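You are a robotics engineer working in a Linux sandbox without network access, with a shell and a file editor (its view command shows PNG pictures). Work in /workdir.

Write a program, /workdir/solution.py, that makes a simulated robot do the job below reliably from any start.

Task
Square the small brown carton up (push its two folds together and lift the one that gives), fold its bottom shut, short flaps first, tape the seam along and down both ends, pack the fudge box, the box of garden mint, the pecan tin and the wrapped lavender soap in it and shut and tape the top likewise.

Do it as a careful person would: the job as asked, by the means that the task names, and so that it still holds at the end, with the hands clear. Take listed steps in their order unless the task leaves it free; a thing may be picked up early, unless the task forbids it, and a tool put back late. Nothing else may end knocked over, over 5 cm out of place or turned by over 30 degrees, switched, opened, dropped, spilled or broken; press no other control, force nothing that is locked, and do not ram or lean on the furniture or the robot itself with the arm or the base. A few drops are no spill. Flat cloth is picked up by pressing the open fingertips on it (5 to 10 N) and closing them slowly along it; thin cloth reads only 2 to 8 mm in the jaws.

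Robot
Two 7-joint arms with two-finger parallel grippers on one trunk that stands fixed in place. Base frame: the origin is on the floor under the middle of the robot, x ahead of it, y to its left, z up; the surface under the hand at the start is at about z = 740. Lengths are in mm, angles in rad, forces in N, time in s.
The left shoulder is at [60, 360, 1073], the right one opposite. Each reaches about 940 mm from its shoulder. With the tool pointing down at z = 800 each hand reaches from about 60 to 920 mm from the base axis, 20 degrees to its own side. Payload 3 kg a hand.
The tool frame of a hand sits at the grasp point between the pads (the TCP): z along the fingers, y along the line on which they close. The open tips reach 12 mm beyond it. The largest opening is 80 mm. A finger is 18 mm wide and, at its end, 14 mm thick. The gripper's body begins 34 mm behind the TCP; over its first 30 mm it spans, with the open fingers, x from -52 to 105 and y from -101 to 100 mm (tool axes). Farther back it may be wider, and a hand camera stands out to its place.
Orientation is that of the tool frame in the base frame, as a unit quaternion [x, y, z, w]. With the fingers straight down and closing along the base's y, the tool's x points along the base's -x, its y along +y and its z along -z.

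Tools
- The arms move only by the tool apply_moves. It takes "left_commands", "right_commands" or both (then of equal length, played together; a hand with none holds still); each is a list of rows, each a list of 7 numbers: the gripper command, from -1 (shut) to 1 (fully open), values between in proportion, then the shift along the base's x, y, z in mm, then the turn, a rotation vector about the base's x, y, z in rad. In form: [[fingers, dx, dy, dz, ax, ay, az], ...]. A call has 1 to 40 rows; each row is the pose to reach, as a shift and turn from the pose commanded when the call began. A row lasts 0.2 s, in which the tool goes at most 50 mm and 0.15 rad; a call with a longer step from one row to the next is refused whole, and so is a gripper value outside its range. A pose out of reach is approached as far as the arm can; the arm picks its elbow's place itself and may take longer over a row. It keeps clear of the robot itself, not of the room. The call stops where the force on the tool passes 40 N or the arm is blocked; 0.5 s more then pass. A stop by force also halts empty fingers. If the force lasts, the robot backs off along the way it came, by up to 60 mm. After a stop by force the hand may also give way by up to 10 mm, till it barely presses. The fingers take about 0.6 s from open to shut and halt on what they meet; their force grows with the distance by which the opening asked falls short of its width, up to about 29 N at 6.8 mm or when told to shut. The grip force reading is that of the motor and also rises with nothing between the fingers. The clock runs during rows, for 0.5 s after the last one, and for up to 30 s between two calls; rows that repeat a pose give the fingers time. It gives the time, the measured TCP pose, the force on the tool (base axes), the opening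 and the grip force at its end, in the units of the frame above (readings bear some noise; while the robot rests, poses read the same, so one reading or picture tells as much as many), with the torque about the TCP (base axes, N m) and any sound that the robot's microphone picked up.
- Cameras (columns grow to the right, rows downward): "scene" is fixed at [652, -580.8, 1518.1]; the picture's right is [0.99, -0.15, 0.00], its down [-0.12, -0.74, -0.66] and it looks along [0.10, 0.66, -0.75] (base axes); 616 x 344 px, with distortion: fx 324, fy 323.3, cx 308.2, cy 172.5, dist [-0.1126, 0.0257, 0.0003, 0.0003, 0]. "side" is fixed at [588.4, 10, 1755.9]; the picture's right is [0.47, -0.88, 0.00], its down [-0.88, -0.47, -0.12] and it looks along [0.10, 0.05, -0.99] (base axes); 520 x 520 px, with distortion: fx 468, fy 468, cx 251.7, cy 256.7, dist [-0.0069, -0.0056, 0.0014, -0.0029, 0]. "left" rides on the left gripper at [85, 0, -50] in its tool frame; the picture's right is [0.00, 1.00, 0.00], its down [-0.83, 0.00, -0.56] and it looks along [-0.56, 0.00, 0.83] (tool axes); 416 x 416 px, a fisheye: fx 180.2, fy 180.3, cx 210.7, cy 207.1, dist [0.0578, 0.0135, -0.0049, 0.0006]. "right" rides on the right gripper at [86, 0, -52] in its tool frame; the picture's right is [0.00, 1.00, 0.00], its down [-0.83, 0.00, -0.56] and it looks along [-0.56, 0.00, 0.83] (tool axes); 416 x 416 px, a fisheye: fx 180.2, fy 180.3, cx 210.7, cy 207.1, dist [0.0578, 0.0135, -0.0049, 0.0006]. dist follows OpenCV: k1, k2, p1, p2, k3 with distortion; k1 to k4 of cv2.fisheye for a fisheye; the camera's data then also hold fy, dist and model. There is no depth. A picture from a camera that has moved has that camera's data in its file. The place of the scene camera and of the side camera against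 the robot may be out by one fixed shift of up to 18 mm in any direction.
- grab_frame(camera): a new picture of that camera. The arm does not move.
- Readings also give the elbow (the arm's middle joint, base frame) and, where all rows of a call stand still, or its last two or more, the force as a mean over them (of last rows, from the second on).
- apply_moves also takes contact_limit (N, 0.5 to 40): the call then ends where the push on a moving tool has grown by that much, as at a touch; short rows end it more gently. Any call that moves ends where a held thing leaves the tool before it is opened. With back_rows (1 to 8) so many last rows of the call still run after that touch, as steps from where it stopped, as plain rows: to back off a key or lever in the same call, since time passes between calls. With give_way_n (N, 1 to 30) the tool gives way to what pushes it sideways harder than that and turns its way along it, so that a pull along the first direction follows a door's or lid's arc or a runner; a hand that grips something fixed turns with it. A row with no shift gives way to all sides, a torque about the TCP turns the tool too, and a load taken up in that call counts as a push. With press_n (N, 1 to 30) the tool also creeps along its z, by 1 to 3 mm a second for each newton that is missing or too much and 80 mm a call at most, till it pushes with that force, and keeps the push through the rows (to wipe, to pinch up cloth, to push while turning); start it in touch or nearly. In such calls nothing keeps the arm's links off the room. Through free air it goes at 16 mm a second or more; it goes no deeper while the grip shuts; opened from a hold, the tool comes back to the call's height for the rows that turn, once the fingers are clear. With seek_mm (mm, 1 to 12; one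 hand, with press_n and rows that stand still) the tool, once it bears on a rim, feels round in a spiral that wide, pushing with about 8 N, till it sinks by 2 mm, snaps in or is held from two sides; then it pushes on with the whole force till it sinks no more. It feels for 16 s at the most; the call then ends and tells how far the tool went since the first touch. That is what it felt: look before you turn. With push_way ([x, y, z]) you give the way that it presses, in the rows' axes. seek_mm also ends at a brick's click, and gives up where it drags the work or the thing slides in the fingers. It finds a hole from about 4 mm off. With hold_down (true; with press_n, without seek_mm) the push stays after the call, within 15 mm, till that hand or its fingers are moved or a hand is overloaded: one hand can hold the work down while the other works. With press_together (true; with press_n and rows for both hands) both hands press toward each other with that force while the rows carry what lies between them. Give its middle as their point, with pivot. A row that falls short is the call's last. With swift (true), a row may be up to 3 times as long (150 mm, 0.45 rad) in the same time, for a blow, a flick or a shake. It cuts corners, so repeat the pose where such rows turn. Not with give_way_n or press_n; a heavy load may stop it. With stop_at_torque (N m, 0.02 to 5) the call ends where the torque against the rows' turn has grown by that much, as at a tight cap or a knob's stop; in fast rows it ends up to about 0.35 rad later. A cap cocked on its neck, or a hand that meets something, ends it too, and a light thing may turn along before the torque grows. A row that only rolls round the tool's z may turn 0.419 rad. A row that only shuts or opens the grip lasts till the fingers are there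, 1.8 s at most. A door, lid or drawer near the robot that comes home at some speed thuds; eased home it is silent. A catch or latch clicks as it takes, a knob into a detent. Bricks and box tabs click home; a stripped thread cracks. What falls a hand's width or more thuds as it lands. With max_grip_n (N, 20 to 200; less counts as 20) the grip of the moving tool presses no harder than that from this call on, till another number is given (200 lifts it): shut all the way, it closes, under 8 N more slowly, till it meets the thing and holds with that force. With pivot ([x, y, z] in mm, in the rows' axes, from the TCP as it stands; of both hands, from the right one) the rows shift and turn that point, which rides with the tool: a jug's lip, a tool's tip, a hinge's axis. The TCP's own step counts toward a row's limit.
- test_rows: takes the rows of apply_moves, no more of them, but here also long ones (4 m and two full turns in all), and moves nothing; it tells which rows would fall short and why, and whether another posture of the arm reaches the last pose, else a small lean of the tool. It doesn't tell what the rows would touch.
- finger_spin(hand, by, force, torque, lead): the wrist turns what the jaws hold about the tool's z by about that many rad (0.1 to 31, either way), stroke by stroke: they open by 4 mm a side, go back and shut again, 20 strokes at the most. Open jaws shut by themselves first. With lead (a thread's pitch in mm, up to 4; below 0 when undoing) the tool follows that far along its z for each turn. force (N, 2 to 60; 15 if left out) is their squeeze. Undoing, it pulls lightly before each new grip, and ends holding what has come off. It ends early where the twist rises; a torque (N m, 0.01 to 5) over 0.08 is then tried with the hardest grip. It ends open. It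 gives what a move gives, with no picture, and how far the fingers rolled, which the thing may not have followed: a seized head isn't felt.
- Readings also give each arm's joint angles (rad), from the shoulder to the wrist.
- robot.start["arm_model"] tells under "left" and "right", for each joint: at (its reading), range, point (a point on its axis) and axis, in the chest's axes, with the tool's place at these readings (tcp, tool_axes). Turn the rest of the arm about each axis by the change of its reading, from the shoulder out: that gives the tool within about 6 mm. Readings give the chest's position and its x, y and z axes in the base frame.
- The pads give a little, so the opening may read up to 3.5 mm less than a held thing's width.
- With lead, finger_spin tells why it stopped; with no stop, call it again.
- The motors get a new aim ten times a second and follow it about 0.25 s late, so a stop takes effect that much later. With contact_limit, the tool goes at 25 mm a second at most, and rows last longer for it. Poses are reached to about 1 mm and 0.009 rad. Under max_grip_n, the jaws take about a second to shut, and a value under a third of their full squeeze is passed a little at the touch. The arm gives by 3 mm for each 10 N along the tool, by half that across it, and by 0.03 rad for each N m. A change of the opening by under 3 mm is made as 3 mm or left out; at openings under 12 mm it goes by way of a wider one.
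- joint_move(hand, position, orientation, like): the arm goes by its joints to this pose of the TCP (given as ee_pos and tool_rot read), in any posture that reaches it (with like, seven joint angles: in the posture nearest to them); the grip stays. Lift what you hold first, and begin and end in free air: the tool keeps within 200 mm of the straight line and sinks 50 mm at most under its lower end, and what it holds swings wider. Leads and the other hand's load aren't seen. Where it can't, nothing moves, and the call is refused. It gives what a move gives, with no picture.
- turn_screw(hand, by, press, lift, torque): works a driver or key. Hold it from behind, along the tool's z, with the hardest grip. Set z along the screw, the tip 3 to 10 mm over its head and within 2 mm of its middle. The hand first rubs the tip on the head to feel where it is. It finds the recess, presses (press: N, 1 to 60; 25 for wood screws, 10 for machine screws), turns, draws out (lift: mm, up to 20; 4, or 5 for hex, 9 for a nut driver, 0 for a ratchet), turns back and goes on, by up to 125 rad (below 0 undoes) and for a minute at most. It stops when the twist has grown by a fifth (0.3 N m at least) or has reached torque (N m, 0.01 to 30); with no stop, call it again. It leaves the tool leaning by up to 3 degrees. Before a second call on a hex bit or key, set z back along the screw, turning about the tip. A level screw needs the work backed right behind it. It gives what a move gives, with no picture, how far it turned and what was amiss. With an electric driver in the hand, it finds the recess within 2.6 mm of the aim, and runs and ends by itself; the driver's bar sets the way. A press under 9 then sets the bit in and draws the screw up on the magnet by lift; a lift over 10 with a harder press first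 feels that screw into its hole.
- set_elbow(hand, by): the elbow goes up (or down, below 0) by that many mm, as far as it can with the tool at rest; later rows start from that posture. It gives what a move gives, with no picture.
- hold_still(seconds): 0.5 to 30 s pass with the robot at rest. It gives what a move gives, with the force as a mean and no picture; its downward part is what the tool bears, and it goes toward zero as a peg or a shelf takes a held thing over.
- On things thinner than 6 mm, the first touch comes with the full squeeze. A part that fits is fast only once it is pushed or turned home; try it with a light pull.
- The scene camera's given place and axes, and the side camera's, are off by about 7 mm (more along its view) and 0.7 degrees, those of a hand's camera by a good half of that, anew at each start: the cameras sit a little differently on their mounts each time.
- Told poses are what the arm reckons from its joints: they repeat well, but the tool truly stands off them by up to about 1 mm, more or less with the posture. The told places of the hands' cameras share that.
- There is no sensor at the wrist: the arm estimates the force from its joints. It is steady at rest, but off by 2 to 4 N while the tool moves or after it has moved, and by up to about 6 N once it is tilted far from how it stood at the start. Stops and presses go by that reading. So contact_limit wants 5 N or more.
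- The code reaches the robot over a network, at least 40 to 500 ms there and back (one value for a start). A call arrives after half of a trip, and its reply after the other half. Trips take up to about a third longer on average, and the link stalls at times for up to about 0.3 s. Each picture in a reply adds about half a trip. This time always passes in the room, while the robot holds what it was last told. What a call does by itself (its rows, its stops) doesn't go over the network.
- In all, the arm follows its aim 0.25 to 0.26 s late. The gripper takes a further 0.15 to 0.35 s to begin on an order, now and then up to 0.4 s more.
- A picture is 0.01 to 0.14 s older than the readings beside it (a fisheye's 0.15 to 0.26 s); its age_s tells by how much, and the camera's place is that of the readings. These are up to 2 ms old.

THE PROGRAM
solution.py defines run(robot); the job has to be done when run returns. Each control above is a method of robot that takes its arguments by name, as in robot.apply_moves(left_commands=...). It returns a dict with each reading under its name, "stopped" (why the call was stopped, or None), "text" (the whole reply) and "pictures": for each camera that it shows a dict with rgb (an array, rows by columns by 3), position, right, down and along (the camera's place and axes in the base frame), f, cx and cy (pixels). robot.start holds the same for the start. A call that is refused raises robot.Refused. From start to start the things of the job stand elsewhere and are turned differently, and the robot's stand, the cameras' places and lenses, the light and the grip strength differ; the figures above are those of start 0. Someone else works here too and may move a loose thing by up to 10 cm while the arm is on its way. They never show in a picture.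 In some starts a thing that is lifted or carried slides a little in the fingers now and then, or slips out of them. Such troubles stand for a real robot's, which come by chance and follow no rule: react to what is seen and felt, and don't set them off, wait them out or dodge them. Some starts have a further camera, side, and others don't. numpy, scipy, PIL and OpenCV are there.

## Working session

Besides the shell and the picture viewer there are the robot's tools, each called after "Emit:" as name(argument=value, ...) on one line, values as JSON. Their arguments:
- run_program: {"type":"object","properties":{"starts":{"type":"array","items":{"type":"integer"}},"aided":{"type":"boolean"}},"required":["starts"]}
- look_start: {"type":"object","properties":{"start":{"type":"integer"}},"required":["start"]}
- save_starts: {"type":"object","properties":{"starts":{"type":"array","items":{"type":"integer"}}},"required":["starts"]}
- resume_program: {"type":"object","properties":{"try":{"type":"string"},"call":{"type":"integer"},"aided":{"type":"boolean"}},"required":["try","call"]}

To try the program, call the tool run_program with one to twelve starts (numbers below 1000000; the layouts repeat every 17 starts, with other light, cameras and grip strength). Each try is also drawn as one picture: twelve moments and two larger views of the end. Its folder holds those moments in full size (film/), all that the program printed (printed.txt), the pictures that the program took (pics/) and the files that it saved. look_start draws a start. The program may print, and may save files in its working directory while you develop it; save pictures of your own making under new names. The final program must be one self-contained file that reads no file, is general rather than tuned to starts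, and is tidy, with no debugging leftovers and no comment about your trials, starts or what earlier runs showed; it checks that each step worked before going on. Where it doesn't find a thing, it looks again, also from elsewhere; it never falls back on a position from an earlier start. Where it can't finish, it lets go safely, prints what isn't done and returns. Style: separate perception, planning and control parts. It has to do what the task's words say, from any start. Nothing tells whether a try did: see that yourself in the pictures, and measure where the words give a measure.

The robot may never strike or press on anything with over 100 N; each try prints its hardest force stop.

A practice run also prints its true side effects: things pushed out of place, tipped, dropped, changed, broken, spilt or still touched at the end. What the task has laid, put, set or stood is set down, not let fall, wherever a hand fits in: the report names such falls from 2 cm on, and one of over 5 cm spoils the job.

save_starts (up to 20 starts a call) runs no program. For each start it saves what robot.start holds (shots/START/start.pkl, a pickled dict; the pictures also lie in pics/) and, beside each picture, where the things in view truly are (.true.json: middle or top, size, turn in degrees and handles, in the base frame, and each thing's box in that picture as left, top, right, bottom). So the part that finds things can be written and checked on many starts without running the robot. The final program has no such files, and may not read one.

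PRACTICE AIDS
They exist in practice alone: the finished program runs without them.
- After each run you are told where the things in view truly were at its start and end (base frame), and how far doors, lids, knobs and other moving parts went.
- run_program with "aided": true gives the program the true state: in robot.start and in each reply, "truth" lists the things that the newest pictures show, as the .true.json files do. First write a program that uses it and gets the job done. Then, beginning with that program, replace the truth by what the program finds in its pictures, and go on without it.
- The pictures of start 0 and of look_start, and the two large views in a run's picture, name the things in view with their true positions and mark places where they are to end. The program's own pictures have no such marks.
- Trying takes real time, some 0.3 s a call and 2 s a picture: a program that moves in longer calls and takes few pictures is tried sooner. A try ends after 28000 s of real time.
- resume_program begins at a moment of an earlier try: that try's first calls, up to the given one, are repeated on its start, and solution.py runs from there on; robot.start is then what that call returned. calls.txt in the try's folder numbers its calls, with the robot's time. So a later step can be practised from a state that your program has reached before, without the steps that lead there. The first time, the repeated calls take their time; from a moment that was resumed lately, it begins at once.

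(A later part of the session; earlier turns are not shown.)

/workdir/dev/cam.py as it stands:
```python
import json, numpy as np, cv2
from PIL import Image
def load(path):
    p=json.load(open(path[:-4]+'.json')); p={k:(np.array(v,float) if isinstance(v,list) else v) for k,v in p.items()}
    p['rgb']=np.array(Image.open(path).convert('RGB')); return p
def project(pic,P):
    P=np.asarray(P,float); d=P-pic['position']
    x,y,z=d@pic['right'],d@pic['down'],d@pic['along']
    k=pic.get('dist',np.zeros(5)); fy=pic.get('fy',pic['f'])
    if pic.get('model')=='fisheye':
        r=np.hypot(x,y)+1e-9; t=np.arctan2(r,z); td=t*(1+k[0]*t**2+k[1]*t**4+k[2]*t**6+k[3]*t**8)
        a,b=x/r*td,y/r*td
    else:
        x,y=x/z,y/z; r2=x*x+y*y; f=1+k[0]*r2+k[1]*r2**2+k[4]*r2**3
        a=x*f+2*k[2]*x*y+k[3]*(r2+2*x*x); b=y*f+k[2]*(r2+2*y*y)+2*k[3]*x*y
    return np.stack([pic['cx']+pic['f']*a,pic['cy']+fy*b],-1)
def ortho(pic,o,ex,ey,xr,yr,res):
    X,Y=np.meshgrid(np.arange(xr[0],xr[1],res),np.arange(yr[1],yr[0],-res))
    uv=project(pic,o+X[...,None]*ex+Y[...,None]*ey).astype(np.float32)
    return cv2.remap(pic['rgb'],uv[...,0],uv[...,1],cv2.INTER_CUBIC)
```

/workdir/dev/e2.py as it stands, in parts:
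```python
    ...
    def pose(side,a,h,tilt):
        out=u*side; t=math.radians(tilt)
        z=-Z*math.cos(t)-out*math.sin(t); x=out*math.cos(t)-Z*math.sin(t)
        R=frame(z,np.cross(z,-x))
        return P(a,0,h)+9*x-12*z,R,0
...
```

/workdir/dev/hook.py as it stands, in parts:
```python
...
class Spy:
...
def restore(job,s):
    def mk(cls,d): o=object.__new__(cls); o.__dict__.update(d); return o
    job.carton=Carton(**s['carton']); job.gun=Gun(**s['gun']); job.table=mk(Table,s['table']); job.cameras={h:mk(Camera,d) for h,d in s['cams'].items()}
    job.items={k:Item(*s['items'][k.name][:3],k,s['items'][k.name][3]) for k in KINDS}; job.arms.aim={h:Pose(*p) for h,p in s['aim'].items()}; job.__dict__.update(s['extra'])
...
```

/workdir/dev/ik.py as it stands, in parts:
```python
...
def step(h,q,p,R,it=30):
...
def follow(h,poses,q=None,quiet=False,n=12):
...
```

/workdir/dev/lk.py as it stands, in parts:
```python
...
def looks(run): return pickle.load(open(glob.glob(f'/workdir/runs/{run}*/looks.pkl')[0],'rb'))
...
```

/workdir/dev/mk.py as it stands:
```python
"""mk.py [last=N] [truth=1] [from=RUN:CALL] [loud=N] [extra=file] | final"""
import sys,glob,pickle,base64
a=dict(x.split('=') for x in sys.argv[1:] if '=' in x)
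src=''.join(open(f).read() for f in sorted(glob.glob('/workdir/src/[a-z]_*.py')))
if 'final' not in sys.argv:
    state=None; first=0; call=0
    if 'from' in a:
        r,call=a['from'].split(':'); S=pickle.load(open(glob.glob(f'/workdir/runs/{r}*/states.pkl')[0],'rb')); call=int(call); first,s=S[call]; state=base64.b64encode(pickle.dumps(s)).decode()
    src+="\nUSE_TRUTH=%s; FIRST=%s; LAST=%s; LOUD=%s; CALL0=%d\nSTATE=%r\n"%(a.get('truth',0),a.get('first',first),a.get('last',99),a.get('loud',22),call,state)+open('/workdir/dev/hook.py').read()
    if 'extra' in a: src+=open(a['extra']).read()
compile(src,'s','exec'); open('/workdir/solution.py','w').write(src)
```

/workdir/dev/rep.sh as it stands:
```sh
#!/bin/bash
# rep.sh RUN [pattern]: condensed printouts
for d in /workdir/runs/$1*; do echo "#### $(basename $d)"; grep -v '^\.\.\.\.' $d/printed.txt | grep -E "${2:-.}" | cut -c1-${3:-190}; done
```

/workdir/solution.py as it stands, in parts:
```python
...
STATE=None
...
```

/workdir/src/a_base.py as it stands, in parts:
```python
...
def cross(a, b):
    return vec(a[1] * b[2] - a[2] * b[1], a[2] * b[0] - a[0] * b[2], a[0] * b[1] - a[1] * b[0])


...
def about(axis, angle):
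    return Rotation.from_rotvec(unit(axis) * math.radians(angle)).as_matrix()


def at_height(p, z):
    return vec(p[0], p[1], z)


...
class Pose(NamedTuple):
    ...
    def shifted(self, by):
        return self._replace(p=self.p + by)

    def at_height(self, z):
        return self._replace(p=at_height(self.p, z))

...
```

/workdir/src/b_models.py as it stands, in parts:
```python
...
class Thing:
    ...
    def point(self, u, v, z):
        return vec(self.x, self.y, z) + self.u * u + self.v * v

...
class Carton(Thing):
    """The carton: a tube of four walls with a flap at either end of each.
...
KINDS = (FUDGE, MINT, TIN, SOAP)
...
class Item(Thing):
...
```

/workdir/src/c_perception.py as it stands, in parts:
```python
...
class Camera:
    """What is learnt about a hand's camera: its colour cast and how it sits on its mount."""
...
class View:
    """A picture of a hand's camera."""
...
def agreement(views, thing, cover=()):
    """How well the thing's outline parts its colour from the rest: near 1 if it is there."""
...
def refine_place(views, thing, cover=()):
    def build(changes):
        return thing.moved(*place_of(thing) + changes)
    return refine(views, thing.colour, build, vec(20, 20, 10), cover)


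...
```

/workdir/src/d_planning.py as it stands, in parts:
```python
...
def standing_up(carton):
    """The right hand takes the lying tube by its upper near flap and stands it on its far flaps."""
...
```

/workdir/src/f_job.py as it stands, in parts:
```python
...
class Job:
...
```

```bash
cd /workdir; show(){ echo "### $1"; grep -v '^\.\.\.\.' runs/079_start$1/printed.txt | awk "/$2/{f=1} f" | head -${3:-30} | cut -c1-210; }; show 1 '== 10' 14; show 5 '== 2' 20; show 12 '== 1 ' 24; show 8 '== 8' 40
```

```text
### 1
== 10 packing the wrapped lavender soap #222 t501
  der soap #228 (828,86,4) a0.81 err [-2.7 -0.9  1.3] ('', [744.0, 770.0], 0)
    #229 pick_up:1753 F[ 1  0 -1][4 0 1] w71.6,79.7  left hand out of reach, approached as far as the arm can: row 7 (row 7: the arm is stretched; short by 8.0 mm 
Starting the step anew: a hand could not reach its place.
  look #235 t521 ight(654,-139,-108) c93 F[0, -1, -70, -66] a0.77 | true ight(655,-141,-108) c92 F[0, -2, -70, -70] 1.1s
  der soap #238 None err None ([831.0, 87.0, 757.0], [744.0, 770.0], 0)
  der soap #240 None err None ([831.0, 87.0, 757.0], [744.0, 770.0], 0)
  der soap #246 (828,85,2) a0.77 err [-2.7 -2.3 -0.8] ('', [744.0, 770.0], 0)
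    #247 pick_up:1753 F[0 0 0][2 2 2] w71.6,79.7  left hand out of reach, approached as far as the arm can: row 7 (row 7: the arm is stretched; short by 9.0 mm 
Starting the step anew: a hand could not reach its place.
  look #253 t548 ight(654,-139,-108) c93 F[0, -1, -70, -66] a0.77 | true ight(655,-141,-108) c92 F[0, -2, -70, -70] 1.5s
  der soap #256 None err None ([831.0, 87.0, 757.0], [744.0, 770.0], 0)
  der soap #258 None err None ([831.0, 87.0, 757.0], [744.0, 770.0], 0)
  der soap #264 (829,85,3) a0.82 err [-2.2 -2.2 -0.4] ('', [744.0, 770.0], 0)
### 5
== 2 standing the carton up #39 t90
  look #48 t108 laps(625,-91,-90) c66 F[-3, 2, 1, 1] a0.75 | true laps(626,-91,-90) c66 F[0, 0, 0, 0] 1.1s
    #49 jm right 0.9 -> -0.7
== 3 folding the bottom shut #49 t114
    #51 fold_short_flaps:1532 F[0 0 5][1 2 5] w0.3,0.0 stopped in row 16 (left hand): the force on the tool passed its limit at 47 N (the reading
Starting the step anew: stopped in row 16 (left hand): the force on the tool passed its limit at 47 N (the readings are from after the stop) (hand on the other arm); the commanded pose is now the measured one.
  look #57 t130 None a0.00 | true laps(633,-92,-81) c86 F[29, 29, -12, -13] 3.9s
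  look #60 t135 None a0.00 | true laps(633,-92,-81) c86 F[29, 29, -12, -13] 4.3s
  look #63 t141 None a0.00 | true laps(633,-91,-81) c86 F[29, 29, -12, -13] 3.5s
FAILED the carton is not to be seen
### 12
== 1 squaring the carton #12 t16
  look #19 t32 ying(701,-191,-93) c2 F[0, 0, 0, 0] a0.87 | true ying(702,-191,-93) c2 F[0, 0, 0, 0] 1.0s
    #20 jm right 0.2 -> -0.4
    #23 break_creases:1455 F[-2 23  3][ -3 -26   2] w0.0,0.0 
  look #38 t90 ying(700,-207,-92) c81 F[1, 1, 0, 0] a0.84 | true ying(700,-208,-93) c80 F[0, 0, 0, 0] 0.6s
    #39 jm right -0.2 -> -0.5
== 2 standing the carton up #39 t93
    #40 tip_up:1495 F[-2  0  1][ 2  0 -2] w79.8,49.9  right hand out of reach, approached as far as the arm can: row 12 (row 12: joint 2, 5 at its end (1 is at the 
Starting the step anew: a hand could not reach its place.
  look #46 t105 ying(700,-207,-92) c80 F[1, 2, -3, -15] a0.85 | true ying(700,-208,-93) c80 F[0, 0, 0, 0] 1.6s
    #47 jm right -1.5 -> -0.6
    #48 tip_up:1495 F[-1 -1  0][ 2 -1 -2] w79.8,49.9  right hand out of reach, approached as far as the arm can: row 12 (row 12: joint 2, 5 at its end (1 is at the 
Starting the step anew: a hand could not reach its place.
  look #54 t123 ying(700,-207,-92) c80 F[1, 2, -4, -14] a0.82 | true ying(700,-208,-93) c80 F[0, 0, 0, 0] 1.3s
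    #55 jm right -1.4 -> -0.6
    #56 tip_up:1495 F[-2 -1  0][ 3  0 -1] w79.8,49.9  right hand out of reach, approached as far as the arm can: row 12 (row 12: joint 2, 5 at its end (1 is at the 
Starting the step anew: a hand could not reach its place.
  look #62 t139 ying(700,-208,-92) c80 F[2, 1, -3, -13] a0.84 | true ying(700,-208,-93) c80 F[0, 0, 0, 0] 1.3s
    #63 jm right -1.5 -> -0.7
FAILED the carton does not come out as it should
### 8
== 8 packing the box of garden mint #175 t414
  den mint #181 (563,200,53) a1.00 err [-0.9  2.9 -0.1] ('', [744.0, 784.0], 0)
    #184 den mint in hand [-6.4  0.4 21.7] w70.4 
    #186 put_in:1765 F[1 0 0][1 0 0] w70.0,79.9  left hand out of reach, approached as far as the arm can: row 12 (row 12: joint 1 at its end (1 is at the shou
Starting the step anew: a hand could not reach its place.
    #188 withdraw:1378 F[1 0 1][1 0 0] w70.0,79.9 stopped in row 2 (left hand): the force on the tool changed by as much as was asked; the c
  look #194 t450 ight(627,-102,-107) c92 F[1, 1, -69, -70] a0.78 | true ight(627,-102,-107) c92 F[0, 0, -70, -70] 1.3s
    #195 jm left -1.5 -> 0.4
  den mint #198 None err None ([566.0, 197.0, 764.0], [744.0, 784.0], 0)
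  den mint #200 None err None ([566.0, 197.0, 764.0], [744.0, 784.0], 0)
  den mint #206 (565,201,53) a0.99 err [-1.3  4.4 -0.3] ('', [744.0, 784.0], 0)
    #209 den mint in hand [-5.7  0.4 21.5] w70.4 
    #211 put_in:1765 F[0 0 1][-1  0  0] w70.0,79.9  left hand out of reach, approached as far as the arm can: row 12 (row 12: joint 1 at its end (1 is at the shou
Starting the step anew: a hand could not reach its place.
    #213 withdraw:1378 F[0 1 0][-1  0  0] w70.0,79.9 stopped in row 2 (left hand): the force on the tool changed by as much as was asked; the c
  look #219 t499 ight(626,-102,-107) c92 F[1, 1, -70, -70] a0.77 | true ight(627,-102,-107) c92 F[0, 0, -70, -70] 0.9s
    #220 jm left -1.5 -> 0.5
  den mint #223 None err None ([567.0, 199.0, 764.0], [744.0, 784.0], 0)
  den mint #225 None err None ([567.0, 199.0, 764.0], [744.0, 784.0], 0)
  den mint #231 (567,202,52) a0.99 err [0.1 2.9 0.3] ('', [744.0, 784.0], 0)
Starting the step anew: the box of garden mint is not between the fingers.
  look #240 t539 ight(627,-103,-107) c93 F[1, 1, -69, -69] a0.76 | true ight(627,-102,-107) c92 F[0, 0, -70, -70] 1.2s
    #241 jm left -1.8 -> 0.4
  den mint #244 None err None ([641.0, 157.0, 764.0], [744.0, 784.0], 0)
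  den mint #246 None err None ([641.0, 157.0, 764.0], [744.0, 784.0], 0)
  den mint #252 (640,162,54) a0.96 err [-0.6  4.6  0.1] ('', [744.0, 784.0], 0)
  den mint #257 (641,160,54) a1.00 err [-0.2  3.5 -0.1] ('', [744.0, 784.0], 0)
    #259 pick_up:1754 F[ 0 -1  2][ 2 -2 -1] w79.6,79.9 stopped in row 2 (left hand): the force on the tool changed by as much as was asked; the c
Starting the step anew: stopped in row 2 (left hand): the force on the tool changed by as much as was asked; the commanded pose now lies on the row's line, as far along as the tool got.
  look #265 t579 ight(626,-102,-107) c92 F[1, 1, -69, -70] a0.74 | true ight(627,-102,-107) c92 F[0, 0, -70, -70] 1.1s
    #266 jm left -1.8 -> 0.5
  den mint #269 None err None ([641.0, 157.0, 764.0], [744.0, 784.0], 0)
  den mint #271 None err None ([641.0, 157.0, 764.0], [744.0, 784.0], 0)
FAILED it does not get into the carton
```

```bash
cd /workdir; show(){ echo "### $1"; grep -v '^\.\.\.\.' runs/079_start$1/printed.txt | awk "/$2/{f=1} f" | head -${3:-30} | cut -c1-${4:-170}; }; show 5 '== 1 ' 8; show 10 '== 12' 22; show 16 '== 12' 34;  show 14 '== 7' 62 130
```

```text
### 5
== 1 squaring the carton #12 t14
  look #19 t29 ying(652,-52,-93) c2 F[0, 0, 0, 0] a0.94 | true ying(653,-51,-92) c2 F[0, 0, 0, 0] 0.8s
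    #20 jm right 0.1 -> -0.3
    #23 break_creases:1455 F[-1 25  4][ -3 -28   4] w0.0,0.0 
  look #38 t86 ying(652,-72,-93) c79 F[1, 1, -1, 0] a0.87 | true ying(653,-71,-92) c80 F[0, 0, 0, 0] 0.6s
    #39 jm left 1.4 -> 0.6
== 2 standing the carton up #39 t90
  look #48 t108 laps(625,-91,-90) c66 F[-3, 2, 1, 1] a0.75 | true laps(626,-91,-90) c66 F[0, 0, 0, 0] 1.1s
### 10
== 12 taping the top #281 t685
  gun #286 (688,-487,-0) a0.73 err [ 2.9 -3.7  0.6] ('', [740.0, 798.0], 0)
  gun #293 (688,-486,-1) a0.76 err [ 2.8 -3.4  0.4] ('', [740.0, 798.0], 0)
    #296 tape gun in hand [-30.8  17.4  -1.9] w22.1 
    #299 press_tape_on:1627 F[ 2  1 15][ 3 -2 -2] w78.8,22.6  heard: rip
    #300 lay_tape:1610 F[ 2  1 15][5 0 0] w78.8,22.9  heard: rip, rip
    #304 lay_tape:1616 F[-2  2 17][-1 -1  5] w39.8,22.9  heard: rip, rip, rip, rip, rip
    #305 lay_tape:1617 F[-1  1 18][-6  1 -2] w39.8,22.1  heard: rip, rip
    #309 lay_tape:1619 F[ 9 -3 14][-12   6  -2] w38.7,22.1  heard: rip, rip
    #310 lay_tape:1620 F[ 7 -2 15][ 0 -1 -3] w38.7,22.1  heard: snap
    #313 put_gun_back:1675 F[ 1  0 -1][0 0 3] w39.8,0.0 stopped in row 12 (right hand): the held thing left the tool; the commanded pose is now th heard: thud, thud
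Starting the step anew: stopped in row 12 (right hand): the held thing left the tool; the commanded pose is now the measured one.
    #314 withdraw:1381 F[0 0 0][0 0 2] w53.8,14.0  heard: thud, thud
  gun #321 None err None ([685.0, -483.0, 769.0], [740.0, 798.0], 0)
  gun #323 (671,-97,-17) a0.27 err [-13.8 385.5 -15.7] ('', [740.0, 798.0], 0)
    #324 locate:1336 F[3 3 2][ 0 -1  0] w53.8,80.1 stopped in row 6 (right hand): the force on the tool passed its limit at 40 N (the reading
FAILED stopped in row 6 (right hand): the force on the tool passed its limit at 40 N (the readings are from after the stop) (hand on the other arm); the commanded pose is
### 16
== 12 taping the top #372 t921
  gun #377 (665,-466,-4) a0.66 err [-0.3 -1.3 -0.4] ('', [740.0, 798.0], 0)
  gun #384 (665,-466,-4) a0.70 err [-0.3 -1.2 -0.4] ('', [740.0, 798.0], 0)
    #387 tape gun in hand [-33.8  17.5  -2.2] w22.1 
    #389 lay_tape:1607 F[-1  2  8][0 0 2] w79.5,0.0 stopped in row 10 (right hand): the held thing left the tool; the commanded pose is now th heard: thud
Starting the step anew: stopped in row 10 (right hand): the held thing left the tool; the commanded pose is now the measured one.
    #393 locate:1336 F[0 1 1][ 0 -2  1] w79.6,80.0  right hand out of reach, approached as far as the arm can: row 7 (row 7: joint 7 at its end (1 is at the shoul
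FAILED a hand could not reach its place
### 14
== 7 packing the fudge box #174 t380
  udge box #180 (533,124,6) a0.98 err [-1.9 -0.9  0.2] ('', [744.0, 776.0], 0)
    #183 udge box in hand [-28.7   0.9  12.8] w48.0 
  look #193 t416 ight(627,-119,-92) c93 F[-2, 0, -69, -71] a0.61 | true ight(625,-119,-91) c92 F[0, 0, -69, -70] 2.5s
  udge box #196 None err None ([595.0, -119.0, 760.0], [744.0, 776.0], 0)
  udge box #198 None err None ([595.0, -119.0, 760.0], [744.0, 776.0], 0)
  udge box #204 None err None ([595.0, -119.0, 760.0], [744.0, 776.0], 0)
  udge box #206 (917,89,-86) a0.52 err [322.4 207.7   6.1] ('', [744.0, 776.0], 0)
  udge box #211 None err None ([595.0, -119.0, 760.0], [744.0, 776.0], 0)
  udge box #213 (916,90,-85) a0.51 err [321.1 209.4   7. ] ('', [744.0, 776.0], 0)
  udge box #218 None err None ([595.0, -119.0, 760.0], [744.0, 776.0], 0)
  udge box #220 (916,92,-85) a0.53 err [321.2 211.1   7.4] ('', [744.0, 776.0], 0)
Starting the step anew: the fudge box is not to be seen from close by.
  look #226 t464 ight(627,-120,-92) c93 F[0, -2, -69, -71] a0.61 | true ight(625,-119,-91) c92 F[0, 0, -69, -70] 2.1s
  udge box #229 None err None ([595.0, -119.0, 760.0], [744.0, 776.0], 0)
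  udge box #231 None err None ([595.0, -119.0, 760.0], [744.0, 776.0], 0)
  udge box #237 None err None ([595.0, -119.0, 760.0], [744.0, 776.0], 0)
  udge box #239 (918,89,-86) a0.50 err [322.7 207.9   6.4] ('', [744.0, 776.0], 0)
  udge box #244 None err None ([595.0, -119.0, 760.0], [744.0, 776.0], 0)
  udge box #246 (916,92,-85) a0.52 err [321.2 211.2   7.1] ('', [744.0, 776.0], 0)
  udge box #251 None err None ([595.0, -119.0, 760.0], [744.0, 776.0], 0)
  udge box #253 (916,92,-85) a0.50 err [321.  211.3   7.4] ('', [744.0, 776.0], 0)
Starting the step anew: the fudge box is not to be seen from close by.
  look #259 t514 ight(626,-120,-91) c93 F[0, -2, -69, -70] a0.62 | true ight(625,-119,-91) c92 F[0, 0, -69, -70] 3.6s
    #260 jm left 1.1 -> 0.5
  udge box #263 None err None ([595.0, -119.0, 760.0], [744.0, 776.0], 0)
  udge box #265 None err None ([595.0, -119.0, 760.0], [744.0, 776.0], 0)
  udge box #271 None err None ([595.0, -119.0, 760.0], [744.0, 776.0], 0)
  udge box #273 (919,88,-85) a0.52 err [323.6 207.4   7.1] ('', [744.0, 776.0], 0)
  udge box #278 None err None ([595.0, -119.0, 760.0], [744.0, 776.0], 0)
  udge box #280 (917,93,-85) a0.50 err [321.9 211.5   7.1] ('', [744.0, 776.0], 0)
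  udge box #285 None err None ([595.0, -119.0, 760.0], [744.0, 776.0], 0)
  udge box #287 (916,93,-87) a0.53 err [320.8 211.6   5.3] ('', [744.0, 776.0], 0)
Starting the step anew: the fudge box is not to be seen from close by.
  look #293 t565 ight(627,-120,-92) c93 F[-2, -2, -69, -70] a0.59 | true ight(625,-119,-91) c92 F[0, 0, -69, -70] 3.5s
  udge box #296 None err None ([595.0, -119.0, 760.0], [744.0, 776.0], 0)
  udge box #298 (571,-117,-3) a0.46 err [-24.    1.5  -0.8] ('', [744.0, 776.0], 0)
== 8 packing the box of garden mint #298 t575
  den mint #304 (528,225,6) a0.99 err [ 4.1 -0.1 -0.3] ('', [744.0, 784.0], 0)
Starting the step anew: the box of garden mint is not between the fingers.
  look #313 t596 ight(627,-120,-92) c93 F[0, -2, -68, -70] a0.62 | true ight(625,-119,-91) c92 F[0, 0, -69, -70] 2.6s
  den mint #316 None err None ([521.0, 187.0, 764.0], [744.0, 784.0], 0)
  den mint #318 None err None ([521.0, 187.0, 764.0], [744.0, 784.0], 0)
  den mint #324 (526,188,6) a0.99 err [4.7 1.3 0.2] ('', [744.0, 784.0], 0)
    #326 pick_up:1754 F[-1  0 -1][-1  0  0] w79.6,79.6 stopped in row 2 (left hand): the force on the tool changed by as much as w
Starting the step anew: stopped in row 2 (left hand): the force on the tool changed by as much as was asked; the commanded pose no
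  look #332 t622 ight(626,-120,-92) c93 F[-1, -1, -67, -69] a0.65 | true ight(625,-119,-91) c92 F[0, 0, -69, -70] 2.1s
  den mint #335 None err None ([522.0, 187.0, 764.0], [744.0, 784.0], 0)
  den mint #337 None err None ([522.0, 187.0, 764.0], [744.0, 784.0], 0)
  den mint #343 (526,188,6) a0.97 err [ 4.5  0.9 -0.1] ('', [744.0, 784.0], 0)
    #345 pick_up:1754 F[0 1 0][-1  0 -1] w79.6,79.6 stopped in row 2 (left hand): the force on the tool changed by as much as was 
Starting the step anew: stopped in row 2 (left hand): the force on the tool changed by as much as was asked; the commanded pose no
  look #351 t648 ight(627,-120,-92) c93 F[-1, -2, -68, -70] a0.62 | true ight(625,-119,-91) c92 F[0, 0, -69, -70] 2.3s
  den mint #354 None err None ([523.0, 187.0, 764.0], [744.0, 784.0], 0)
  den mint #356 None err None ([523.0, 187.0, 764.0], [744.0, 784.0], 0)
  den mint #362 (527,188,6) a0.96 err [ 3.7  1.3 -0.1] ('', [744.0, 784.0], 0)
    #364 pick_up:1754 F[-1  1  0][0 0 1] w79.6,79.6 stopped in row 2 (left hand): the force on the tool changed by as much as was 
Starting the step anew: stopped in row 2 (left hand): the force on the tool changed by as much as was asked; the commanded pose no
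  look #370 t673 ight(627,-120,-92) c93 F[0, -1, -69, -70] a0.64 | true ight(625,-119,-91) c92 F[0, 0, -69, -70] 2.1s
  den mint #373 None err None ([523.0, 187.0, 764.0], [744.0, 784.0], 0)
  den mint #375 None err None ([523.0, 187.0, 764.0], [744.0, 784.0], 0)
FAILED it does not get into the carton
```

```bash
cd /workdir; grep -l "left the tool" runs/*/printed.txt | while read f; do echo $f; grep -E "left the tool" $f | grep -v anew | cut -c1-150; done; ls runs/079_start16/film runs/079_start16; tail -8 runs/079_start16/calls.txt | cut -c1-200; grep -c "tape gun in hand" runs/0[6-7]*/printed.txt | grep -v ':0' | wc -l
```

```text
runs/054_start8/printed.txt
   STOP stopped in row 4 (left hand): the held thing left the tool; the commanded pose is now the measured o
runs/073_start16/printed.txt
    #113 take_gun:1557 F[-2  2  9][1 0 1] w79.5,0.0 stopped in row 16 (right hand): the held thing left the tool; the commanded pose is now th
runs/078_start7/printed.txt
    #108 put_gun_back:1628 F[-2  0 -1][0 0 1] w39.4,0.0 stopped in row 26 (right hand): the held thing left the tool; the commanded pose is now th
runs/079_start10/printed.txt
    #313 put_gun_back:1675 F[ 1  0 -1][0 0 3] w39.8,0.0 stopped in row 12 (right hand): the held thing left the tool; the commanded pose is now th hea
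runs/079_start16/printed.txt
    #389 lay_tape:1607 F[-1  2  8][0 0 2] w79.5,0.0 stopped in row 10 (right hand): the held thing left the tool; the commanded pose is now th heard: 
runs/079_start16:
calls.txt
film
film.png
looks.pkl
pics
printed.txt
solution.py
states.pkl

runs/079_start16/film:
00_0s.png
01_40s.png
02_64s.png
03_105s.png
04_168s.png
05_240s.png
06_303s.png
07_431s.png
08_594s.png
09_775s.png
10_872s.png
11_973s.png
389 961.5 s apply_moves
390 963.1 s apply_moves
391 964.6 s apply_moves
392 966.9 s apply_moves
393 969.3 s apply_moves
394 970.4 s apply_moves
395 971.8 s apply_moves
396 973.0 s apply_moves
16
```

View /workdir/runs/079_start16/film.png

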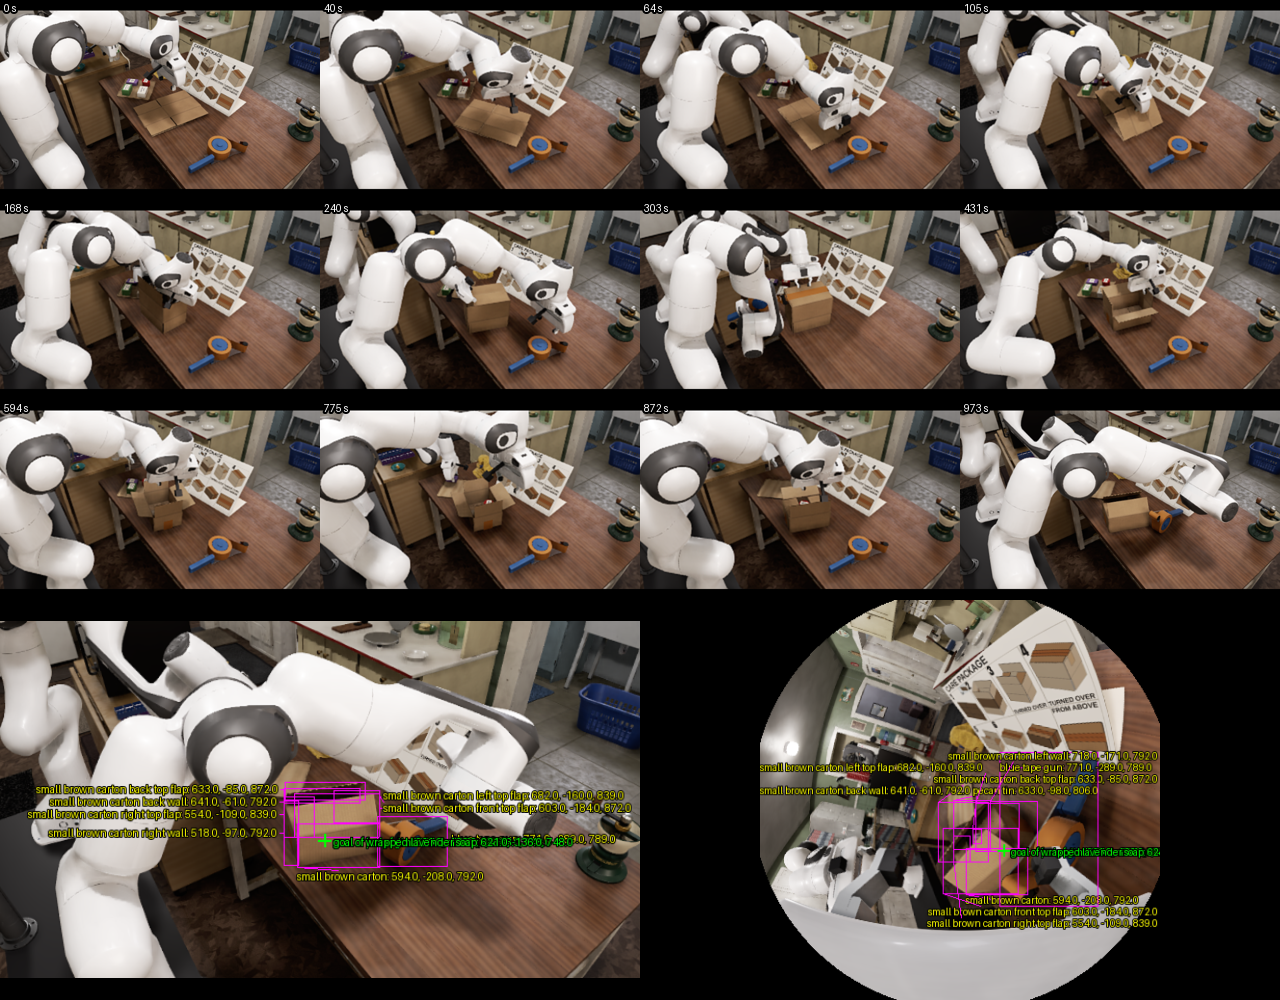

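```bash
cd /workdir; cat dev/ik.py | head -60; python - <<'EOF'
import pickle,glob
s=pickle.load(open(glob.glob('shots/0/start.pkl')[0],'rb'))
for h in ('left','right'): print(h,[[round(x,2) for x in j['range']] for j in s['arm_model'][h]['joints']] if 'joints' in s['arm_model'][h] else s['arm_model'][h].keys())
EOF
cat > dev/x.py <<'EOF'

def run(robot):
    job=Job(Spy(robot)); restore(job,pickle.loads(base64.b64decode(STATE))); arms=job.arms; c=job.carton
    def rows(hand,way):
        a=arms.aim[hand]; return [[0.,*(p.p-a.p).tolist(),*Rotation.from_matrix(p.R@a.R.T).as_rotvec().tolist()] for p in way]
    pinch,way=standing_up(c); print(np.round(arms.reading['right_joint angles'],2))
    ready=pinch.shifted(-c.v*50)
    o=robot.test_rows(right_commands=rows('right',[ready.shifted(Z*130),ready,pinch]+way[1::2])); print({k:v for k,v in o.items() if k not in('pictures','truth')})
    o=robot.test_rows(right_commands=rows('right',[arms.aim['right'].shifted(Z*20)])); print({k:v for k,v in o.items() if k not in('pictures','truth')})
    o=robot.set_elbow(hand='right',by=300); print(o['text'])
    print('.'*3000)
EOF
python dev/mk.py from=079_start12:39 extra=dev/x.py
```

```text
import pickle, numpy as np, math, sys
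sys.path.insert(0,'/workdir/dev')
from lib0 import *
from scipy.optimize import least_squares
S=pickle.load(open('/workdir/shots/8/start.pkl','rb')); M=S['arm_model']; CH=np.array([0,0,1073.])
def rod(a,t):
    K=np.array([[0,-a[2],a[1]],[a[2],0,-a[0]],[-a[1],a[0],0]]); return np.eye(3)+math.sin(t)*K+(1-math.cos(t))*K@K
def fk(h,q):
    m=M[h]; R=np.eye(3); t=np.zeros(3); P=[];A=[]
    for i in range(7):
        a=unit(m['axis'][i]); p=np.array(m['point'][i]); P.append(R@p+t+CH); A.append(R@a)
        r=rod(a,q[i]-m['at'][i]); t=t+R@(p-r@p); R=R@r
    return R@np.array(m['tcp'])+t+CH,R@np.array(m['tool_axes']).T,np.array(P),np.array(A)
def step(h,q,p,R,it=30):
    rg=np.array(M[h]['range']); q=np.array(q,float); mid=rg.mean(1); half=(rg[:,1]-rg[:,0])/2
    for _ in range(it):
        a,B,P,A=fk(h,q); e=np.r_[(p-a)/300,Rot.from_matrix(R@B.T).as_rotvec()]
        J=np.vstack([np.cross(A,a-P).T/300,A.T]); z=(q-mid)/half
        w=np.clip(1-np.abs(z)**8,0.02,1); Jw=J*w
        Ji=(w[:,None]*Jw.T)@np.linalg.inv(Jw@Jw.T+1e-4*np.eye(6))
        dq=Ji@e+(np.eye(7)-Ji@J)@(-0.08*z**3*half)
        q=np.clip(q+dq*min(1,0.2/(np.abs(dq).max()+1e-9)),rg[:,0],rg[:,1])
    a,B,P,A=fk(h,q)
    return q,np.linalg.norm(p-a),np.degrees(np.linalg.norm(Rot.from_matrix(R@B.T).as_rotvec())),P
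def follow(h,poses,q=None,quiet=False,n=12):
    q=M[h]['at'] if q is None else q; out=[]
    for p,R in [x[:2] for x in poses]:
        p0,R0=fk(h,q)[:2]; rv=Rot.from_matrix(R@R0.T).as_rotvec()
        for k in range(1,n+1): q,e,ea,P=step(h,q,p0+(p-p0)*k/n,Rot.from_rotvec(rv*k/n).as_matrix()@R0,5 if k<n else 30)
        rg=np.array(M[h]['range']); mg=np.minimum(q-rg[:,0],rg[:,1]-q)
        out.append((e,ea,mg.min(),int(mg.argmin())+1))
        if not quiet: print(h,np.round(p),'err %.0f %.0f'%(e,ea),'q',np.round(q,2).tolist(),'margin %.2f j%d'%(mg.min(),mg.argmin()+1),'elbow',np.round(P[3]),'wrist',np.round(P[5]))
    return q,out
left dict_keys(['at', 'range', 'point', 'axis', 'slides', 'tcp', 'tool_axes'])
right dict_keys(['at', 'range', 'point', 'axis', 'slides', 'tcp', 'tool_axes'])
```

Emit:
resume_program(try="079_start12", call=39, aided=true)

```text
start 12: the program ran to its end; ended at 95 s after 3 calls; force stops 0; side effects: none; picture: runs/080_start12/film.png
truly, at the start (base frame, mm): small brown carton middle [733.0, -117.0, 742.0], turned -74.0 degrees; fudge box middle [725.0, 216.0, 760.0], turned -117.0 degrees; small brown carton inside top [690.0, -130.0, 818.0], turned -74.0 degrees; box of garden mint middle [814.0, 170.0, 764.0], turned -117.0 degrees; pecan tin middle [681.0, 130.0, 763.0], turned -117.0 degrees; wrapped lavender soap middle [765.0, 86.0, 757.0], turned -117.0 degrees; small brown carton left bottom flap middle [643.0, -112.0, 748.0], turned to 0.0 degrees (shut 90.0, open 0.0); small brown carton front bottom flap middle [647.0, -142.0, 742.0], turned to 0.0 degrees (shut 90.0, open 0.0); small brown carton back bottom flap middle [688.0, -286.0, 751.0], turned to 0.0 degrees (shut 90.0, open 0.0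); wooden gift tray middle [749.0, 153.0, 745.0], turned -117.0 degrees; small brown carton right bottom flap middle [700.0, -314.0, 744.0], turned to -0.0 degrees (shut 90.0, open 0.0); small brown carton left wall middle [725.0, -88.0, 748.0], turned to 2.0 degrees (shut 90.0, open 0.0); small brown carton back wall middle [774.0, -262.0, 751.0], turned to 178.0 degrees (shut 90.0, open 0.0); fish oil capsule middle [520.0, 513.0, 810.0], turned 2.0 degrees; small brown carton right wall middle [782.0, -291.0, 744.0], turned to 2.0 degrees (shut 90.0, open 0.0); pill dish middle [520.0, 530.0, 810.0], turned 0.0 degrees
truly, at the end (base frame, mm): small brown carton middle [701.0, -196.0, 742.0], turned -93.0 degrees; fudge box middle [725.0, 216.0, 760.0], turned -117.0 degrees; small brown carton inside top [656.0, -194.0, 818.0], turned -93.0 degrees; box of garden mint middle [814.0, 170.0, 764.0], turned -117.0 degrees; pecan tin middle [681.0, 130.0, 763.0], turned -117.0 degrees; wrapped lavender soap middle [765.0, 86.0, 757.0], turned -117.0 degrees; small brown carton back wall middle [700.0, -221.0, 893.0], turned to 99.8 degrees (shut 90.0, open 0.0); small brown carton back bottom flap middle [611.0, -217.0, 893.0], turned to 0.0 degrees (shut 90.0, open 0.0); small brown carton back top flap middle [788.0, -225.0, 893.0], turned to 0.0 degrees (shut 90.0, open 0.0); small brown carton right wall middle [695.0, -315.0, 817.0], turned to 80.2 degrees (shut 90.0, open 0.0); small brown carton left bottom flap middle [620.0, -98.0, 818.0], turned to 0.0 degrees (shut 90.0, open 0.0); small brown carton right bottom flap middle [611.0, -311.0, 817.0], turned to -0.0 degrees (shut 90.0, open 0.0); small brown carton left wall middle [705.0, -101.0, 818.0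], turned to 80.2 degrees (shut 90.0, open 0.0); small brown carton right top flap middle [780.0, -319.0, 817.0], turned to -0.0 degrees (shut 90.0, open 0.0); small brown carton left top flap middle [790.0, -105.0, 818.0], turned to 0.0 degrees (shut 90.0, open 0.0); small brown carton front bottom flap middle [612.0, -192.0, 742.0], turned to 0.0 degrees (shut 90.0, open 0.0)
truly, parts that move: small brown carton left bottom flap turns from 90 (shut) to 0 (open) degrees: 0 at the start, 0 to 0 on the way, 0 at the end; small brown carton front bottom flap turns from 90 (shut) to 0 (open) degrees: 0 at the start, 0 to 0 on the way, 0 at the end; small brown carton back bottom flap turns from 90 (shut) to 0 (open) degrees: 0 at the start, 0 to 0 on the way, 0 at the end; small brown carton right bottom flap turns from 90 (shut) to 0 (open) degrees: -0 at the start, -0 to -0 on the way, -0 at the end; small brown carton left wall turns from 90 (shut) to 0 (open) degrees: 2 at the start, 2 to 135 on the way, 80.2 at the end; small brown carton back wall turns from 90 (shut) to 0 (open) degrees: 178 at the start, 45 to 178 on the way, 99.8 at the end; small brown carton right wall turns from 90 (shut) to 0 (open) degrees: 2 at the start, 2 to 135 on the way, 80.2 at the end; small brown carton left top flap turns from 90 (shut) to 0 (open) degrees: 0 at the start, 0 to 0 on the way, 0 at the end
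................................................................................................................................................................................................................................................................................................................................................................................................................................................................................................................................................................................................................................................................................................................................................................................................................................................................................................................................................................................................................................................................................................................................................................................................................................................................................................................................................................................................................................................................................................................................................................................................................................................................................................................................................................................................................................................................................................................................................................................................................................................................................................................................................................................................................................................................................................................................................................................................................................................................................................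...................................................................................................
```

```bash
cd /workdir; dev/rep.sh 080 . 900; python - <<'EOF'
import pickle,glob,numpy as np
s=pickle.load(open(glob.glob('shots/0/start.pkl')[0],'rb'))
for h in ('left','right'): print(h,np.round(s['arm_model'][h]['range'],2).tolist())
print({k:np.round(v,2).tolist() for k,v in s['arm_model']['right'].items() if k!='range'})
print([k for k in s.keys()])
EOF
```

```text
#### 080_start12
[ 0.5  0.1 -0.5  2.   0.5  1.  -1.6]
{'stopped': None, 'text': 'right hand would fall short: row 1, 2, 3, 4, 9, 12 (row 1: joint 2, 5 at its end (1 is at the shoulder); short by 8.0 mm and 0.087 rad; another posture of the arm reaches the last pose)', 'right hand would fall short': 'row 1, 2, 3, 4, 9, 12 (row 1: joint 2, 5 at its end (1 is at the shoulder); short by 8.0 mm and 0.087 rad; another posture of the arm reaches the last pose)'}
{'stopped': None, 'text': 'every row is in reach', 'every row is in reach': ''}
time_s: 94.4
left_ee_pos: [652.1, -66.5, 1088.4]
left_tool_rot: [0.559, 0.801, -0.122, 0.176]
left_ft_force: [-0.7, 1.8, 0.7]
left_torque: [-0.15, -0.01, 0.13]
left_gripper_width: 79.8
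left_grip_force: 0.2
left_joint angles: [-0.024, 0.476, 0.724, 1.628, -0.084, 0.787, -0.585]
left_elbow: [261.1, 310.0, 1324.9]
right_ee_pos: [652.1, -333.7, 1088.0]
right_tool_rot: [-0.561, 0.8, 0.121, 0.176]
right_ft_force: [2.5, -0.4, 0.4]
right_torque: [0.04, 0.12, -0.04]
right_gripper_width: 80.1
right_grip_force: 0.0
right_joint angles: [0.468, 0.072, -0.538, 1.998, 0.536, 1.019, -1.56]
right_elbow: [162.9, -356.0, 1383.0]
right hand out of reach, approached as far as the arm can: row 1
chest position: [0.1, 0.1, 1072.9]
chest axes: [[1.0, 0.0, 0.0], [0.0, 1.0, 0.0], [0.0, 0.0, 1.0]]
left [[-2.86, 2.86], [-1.73, 1.73], [-2.86, 2.86], [0.1, 3.04], [-2.86, 2.86], [-0.58, 3.12], [-3.65, 2.08]]
right [[-2.86, 2.86], [-1.73, 1.73], [-2.86, 2.86], [0.1, 3.04], [-2.86, 2.86], [-0.58, 3.12], [-3.65, 2.08]]Traceback (most recent call last):
  File "<stdin>", line 4, in <module>
    return _wrapfunc(a, 'round', decimals=decimals, out=out)
    return _wrapit(obj, method, *args, **kwds)
    result = getattr(arr, method)(*args, **kwds)
numpy._core._exceptions._UFuncOutputCastingError: Cannot cast ufunc 'multiply' output from dtype('float64') to dtype('bool') with casting rule 'same_kind'
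```

```bash
cd /workdir/dev; cat e16.py | head -30; cat pv.py | head -20; cat > e17.py <<'EOF'
from pv import *
import ik
from scipy.optimize import least_squares
rng=np.random.default_rng(0)
def sols(h,pose,n=60):
    rg=np.array(ik.M[h]['range']); out=[]
    for _ in range(n):
        q=rg[:,0]+rng.random(7)*(rg[:,1]-rg[:,0]); q,e,ea,P=ik.step(h,q,pose.p,pose.R,60)
        if e<1 and ea<.5:
            mg=np.minimum(q-rg[:,0],rg[:,1]-q)
            if not any(np.abs(q-o[1]).max()<.5 for o in out): out.append((mg.min(),q,P[3]))
    return sorted(out,key=lambda o:-o[0])
np.set_printoptions(precision=2,suppress=True,linewidth=200)
for name,c in (('12',Carton(700,-207,-92,corner=81)),('5',Carton(652,-72,-93,corner=80))):
  p,way=standing_up(c)
  for flip in (0,180):
    print(name,flip)
    f=lambda a:a._replace(R=a.R@about(Z,flip))
    for m,q,el in sols('right',f(p))[:5]:
        _,o=ik.follow('right',[f(w) for w in way[2::3]],q,True,4)
        print('  %.2f'%m,q,el.round(),'way err %.0f margin %.2f j%d'%(max(x[0] for x in o),*min((x[2],x[3]) for x in o)))
EOF
python e17.py
```

```text
import ik, numpy as np
from pv import *
from scipy.optimize import least_squares
rg=np.array(ik.M['right']['range'])
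def sols(h,p,R,n=60,seed=0):
    rs=np.random.RandomState(seed); out=[]; rg=np.array(ik.M[h]['range'])
    for _ in range(n):
        q,e,ea,P=ik.step(h,rg[:,0]+rs.rand(7)*(rg[:,1]-rg[:,0]),p,R,60)
        if e<1 and ea<1: out.append((np.minimum(q-rg[:,0],rg[:,1]-q).min(),q,P[3]))
    out.sort(key=lambda t:-t[0]); keep=[]
    for o in out:
        if all(np.abs(o[1]-k[1]).max()>0.8 for k in keep): keep.append(o)
    return keep
if __name__=='__main__':
  for x,y in ((650,-150),(650,-290),(702,-230)):
    c=Carton(x,y,-90,corner=82); pinch,way=standing_up(c)
    for name,R in (('camR',pinch.R),('camR yaw+30',about(Z,30)@pinch.R),('camR yaw-30',about(Z,-30)@pinch.R),('camL',pinch.R@about(Z,180)),('camL+30',about(Z,30)@pinch.R@about(Z,180))):
        print(x,y,name,*['| %.2f %s e%s'%(m,np.round(q,1).tolist(),np.round(e).astype(int).tolist()) for m,q,e in sols('right',pinch.p-R[:,2]*50,R,30)[:2]])
import sys,glob,time; sys.path.insert(0,'/workdir/dev')
import numpy as np
np.set_printoptions(precision=1,suppress=True,linewidth=170)
from cam import load; from PIL import Image; import tr
exec(''.join(open(f).read() for f in sorted(glob.glob('/workdir/src/[a-d]_*.py'))))
def draw(view,things,cover=(),k=2,crop=None):
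    im=cv2.resize(view.picture['rgb'],None,fx=k,fy=k,interpolation=cv2.INTER_CUBIC); P=[]
    for t in things:
        if t is None: continue
        e=Edges(view,t.blocks(),cover); P+=list(e.pixels)
        for p,o in zip(e.pixels,e.outline): cv2.circle(im,tuple(np.round((p+.5)*k-.5).astype(int)),1 if k>2 else 0,(0,255,255) if o else (255,0,255),-1); 
    if crop and P:
        c=((np.max(P,0)+np.min(P,0))/2*k).astype(int).clip(crop//2,416*k-crop//2); im=im[c[1]-crop//2:c[1]+crop//2,c[0]-crop//2:c[0]+crop//2]
    return im
def save(ims,cols,name='a'):
    ims=list(ims); ims+=[ims[0]*0]*(-len(ims)%cols)
    Image.fromarray(np.vstack([np.hstack(ims[i:i+cols]) for i in range(0,len(ims),cols)])).save(f'/workdir/v/{name}.png')
12 0
  0.41 [ 0.63  0.4  -0.15  2.5  -2.45  1.34  1.46] [ 227. -253. 1332.] way err 0 margin 0.47 j5
  0.34 [-1.7  -0.67  2.24  2.45 -2.29  1.04  1.74] [ 154. -134. 1289.] way err 0 margin 0.49 j5
  0.14 [ 2.69 -0.59 -2.31  2.54 -2.72  1.6   1.12] [ 286. -402. 1305.] way err 0 margin 0.37 j5
12 180
  0.58 [ 1.48  0.7  -0.93  2.44 -2.28  1.01 -1.38] [ 148. -126. 1283.] way err 182 margin 0.01 j7
  0.58 [-1.37 -1.15  1.96  2.38 -2.19  0.65 -1.09] [  75.  -50. 1174.] way err 182 margin 0.01 j7
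  0.34 [ 0.26  0.4   0.2   2.51 -2.52  1.42 -1.77] [ 247. -294. 1333.] way err 182 margin 0.01 j7
  0.13 [ 2.67 -0.6  -2.3   2.55 -2.73  1.6  -2.04] [ 288. -406. 1303.] way err 182 margin 0.01 j7
5 0
  0.65 [ 0.54  0.48  0.27  2.39 -2.18  1.5   1.26] [ 234. -231. 1318.] way err 0 margin 0.58 j4
  0.65 [ 1.48  0.58 -0.65  2.35 -1.96  1.13  1.43] [ 131. -137. 1301.] way err 0 margin 0.59 j4
  0.51 [-1.16 -1.09  1.97  2.31 -1.7   0.61  1.57] [  13.  -59. 1191.] way err 0 margin 0.59 j4
  0.10 [ 1.95  1.63 -0.98  2.09  1.84 -0.48 -1.47] [   7.  -44. 1009.] way err 64 margin 0.00 j6
  0.10 [-1.19 -1.63  2.16  2.08  1.84 -0.47 -1.48] [   6.  -45. 1007.] way err 0 margin 0.36 j2
5 180
  0.69 [ 1.38  0.55 -0.56  2.35 -1.98  1.18 -1.73] [ 145. -148. 1306.] way err 82 margin 0.02 j7
  0.66 [ 0.75  0.46  0.07  2.38 -2.13  1.43 -1.84] [ 213. -210. 1319.] way err 82 margin 0.02 j7
  0.47 [-1.09 -1.26  1.9   2.31 -1.62  0.44 -1.55] [ -12.  -49. 1144.] way err 82 margin 0.02 j7
  0.09 [ 1.96  1.64 -0.98  2.08  1.85 -0.47  1.66] [   5.  -45. 1006.] way err 42 margin 0.00 j5
  0.09 [-1.18 -1.64  2.16  2.08  1.86 -0.47  1.65] [   5.  -45. 1005.] way err 152 margin 0.00 j3
```

```bash
cd /workdir/dev; cat lk.py; cat > e18.py <<'EOF'
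from pv import *
import pickle
for r in sorted(glob.glob('/workdir/runs/07[89]_*')):
    L=pickle.load(open(r+'/looks.pkl','rb')); o=[]; seen=set()
    for l in L:
        if l.get('what')=='find_item' and len(l['pics'])==2 and l['kind'] not in seen:
            kind=[k for k in KINDS if k.name==l['kind']][0]; t=l['T'][kind.name]
            cam=Camera(l['pics'][0]); cam.balance,cam.mount=l['cams'][0]; vs=[View(p,cam) for p in l['pics']]
            it=refine_place(vs,Item(t['centre'][0],t['centre'][1],t['yaw']+(0 if agreement(vs,Item(*t['centre'][:2],t['yaw'],kind))>agreement(vs,Item(*t['centre'][:2],t['yaw']+90,kind)) else 90),kind))
            if agreement(vs,it)<.6: continue
            seen.add(l['kind']); e=it.point(0,0,0)-at_height(t['centre'],0); ry=np.array(l['pics'][1]['right']); o.append('%5.1f/%4.1f'%(e@ry,e@np.cross(Z,ry)))
            m=cam.mount
    if o: print(r[-11:],*o,m)
EOF
python e18.py
```

```text
from pv import *
import pickle
def views_of(L):
    out=[]
    for p,(b,m) in zip(L['pics'],L['cams']):
        c=Camera(p); c.balance=b; c.mount=m; out.append(View(p,c))
    return out
def looks(run): return pickle.load(open(glob.glob(f'/workdir/runs/{run}*/looks.pkl')[0],'rb'))
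def say(c): return '%s(%.0f,%.0f,%.0f) c%.0f F%s'%(c.stance[-4:],c.x,c.y,c.heading,c.corner,[round(a) for a in c.flaps]) if c else 'None'
/078_start0  -1.5/-2.1   0.2/-0.3  -0.5/ 0.3   0.5/-5.0 [ -0.2   3.2 -10.6  -0.1  -0.4   0.3]
078_start10   1.0/-2.3   0.8/-1.1 [ 1.5  5.2  1.9 -0.1  0.1 -0.1]
078_start15  -1.0/-1.9   0.9/-0.7  -1.2/-2.2  -0.6/-2.2 [0.3 7.6 4.1 0.3 0.  0. ]
/078_start3  -1.2/-0.6  -0.5/-1.2   0.0/-1.5  -1.1/-7.5 [-0.9  4.7 -6.1  0.2  0.   0.2]
/078_start4  -0.4/-1.3  -1.8/-1.1  -1.1/-2.1  -0.6/-3.4 [-2.8  1.   5.7  0.3 -0.3  0.1]
/078_start6  -0.5/-0.4  -0.9/-0.9   1.6/-0.9  -0.1/-5.2 [ 2.9  3.6  7.2 -0.   0.2 -0.6]
/078_start7   0.3/-0.9  -1.5/-1.1  -0.2/-1.9  -1.2/-2.9 [ 4.2  3.2 -0.5  0.5  0.4 -0.2]
/078_start9   0.0/-3.5  -2.1/ 0.1   0.0/-1.1  -1.7/-2.8 [-2.7  2.  -6.6 -0.   1.  -0.4]
/079_start1  -0.1/-0.5   0.8/ 0.9   0.8/ 1.4   1.2/-2.6 [-0.2 -0.1 -1.8 -0.6  0.2 -0.1]
079_start10   2.1/-3.1   0.4/-2.6   0.1/-0.7   2.1/-4.4 [ 2.9  6.   1.3 -0.  -0.  -0.1]
079_start11  -0.3/ 0.0   0.1/-0.0   0.0/-0.2   0.8/-4.7 [-1.7 -0.3  3.7 -0.5  0.  -0.2]
079_start13  -1.4/-3.4  -0.6/ 1.1  -2.1/-0.9  -0.1/-1.3 [-4.7  3.5 -0.8  0.1  0.1  0. ]
079_start14   0.7/-2.0   4.1/-0.2 [ 6.5 -0.9 -6.5 -0.1 -0.9 -0. ]
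079_start16   1.1/-2.8  -0.7/ 0.3   0.5/ 1.2   1.0/-3.4 [-3.1 -2.9 -7.8 -0.3  0.1  0.5]
/079_start2   1.2/-0.9  -0.8/-0.5  -1.0/ 0.5  -3.5/ 0.3 [ 4.3 -0.4  0.1 -0.2 -0.3 -0.3]
/079_start8  -2.6/-1.6  -1.8/-2.4 [-1.3  7.1 -5.3  0.1  0.  -0. ]
```

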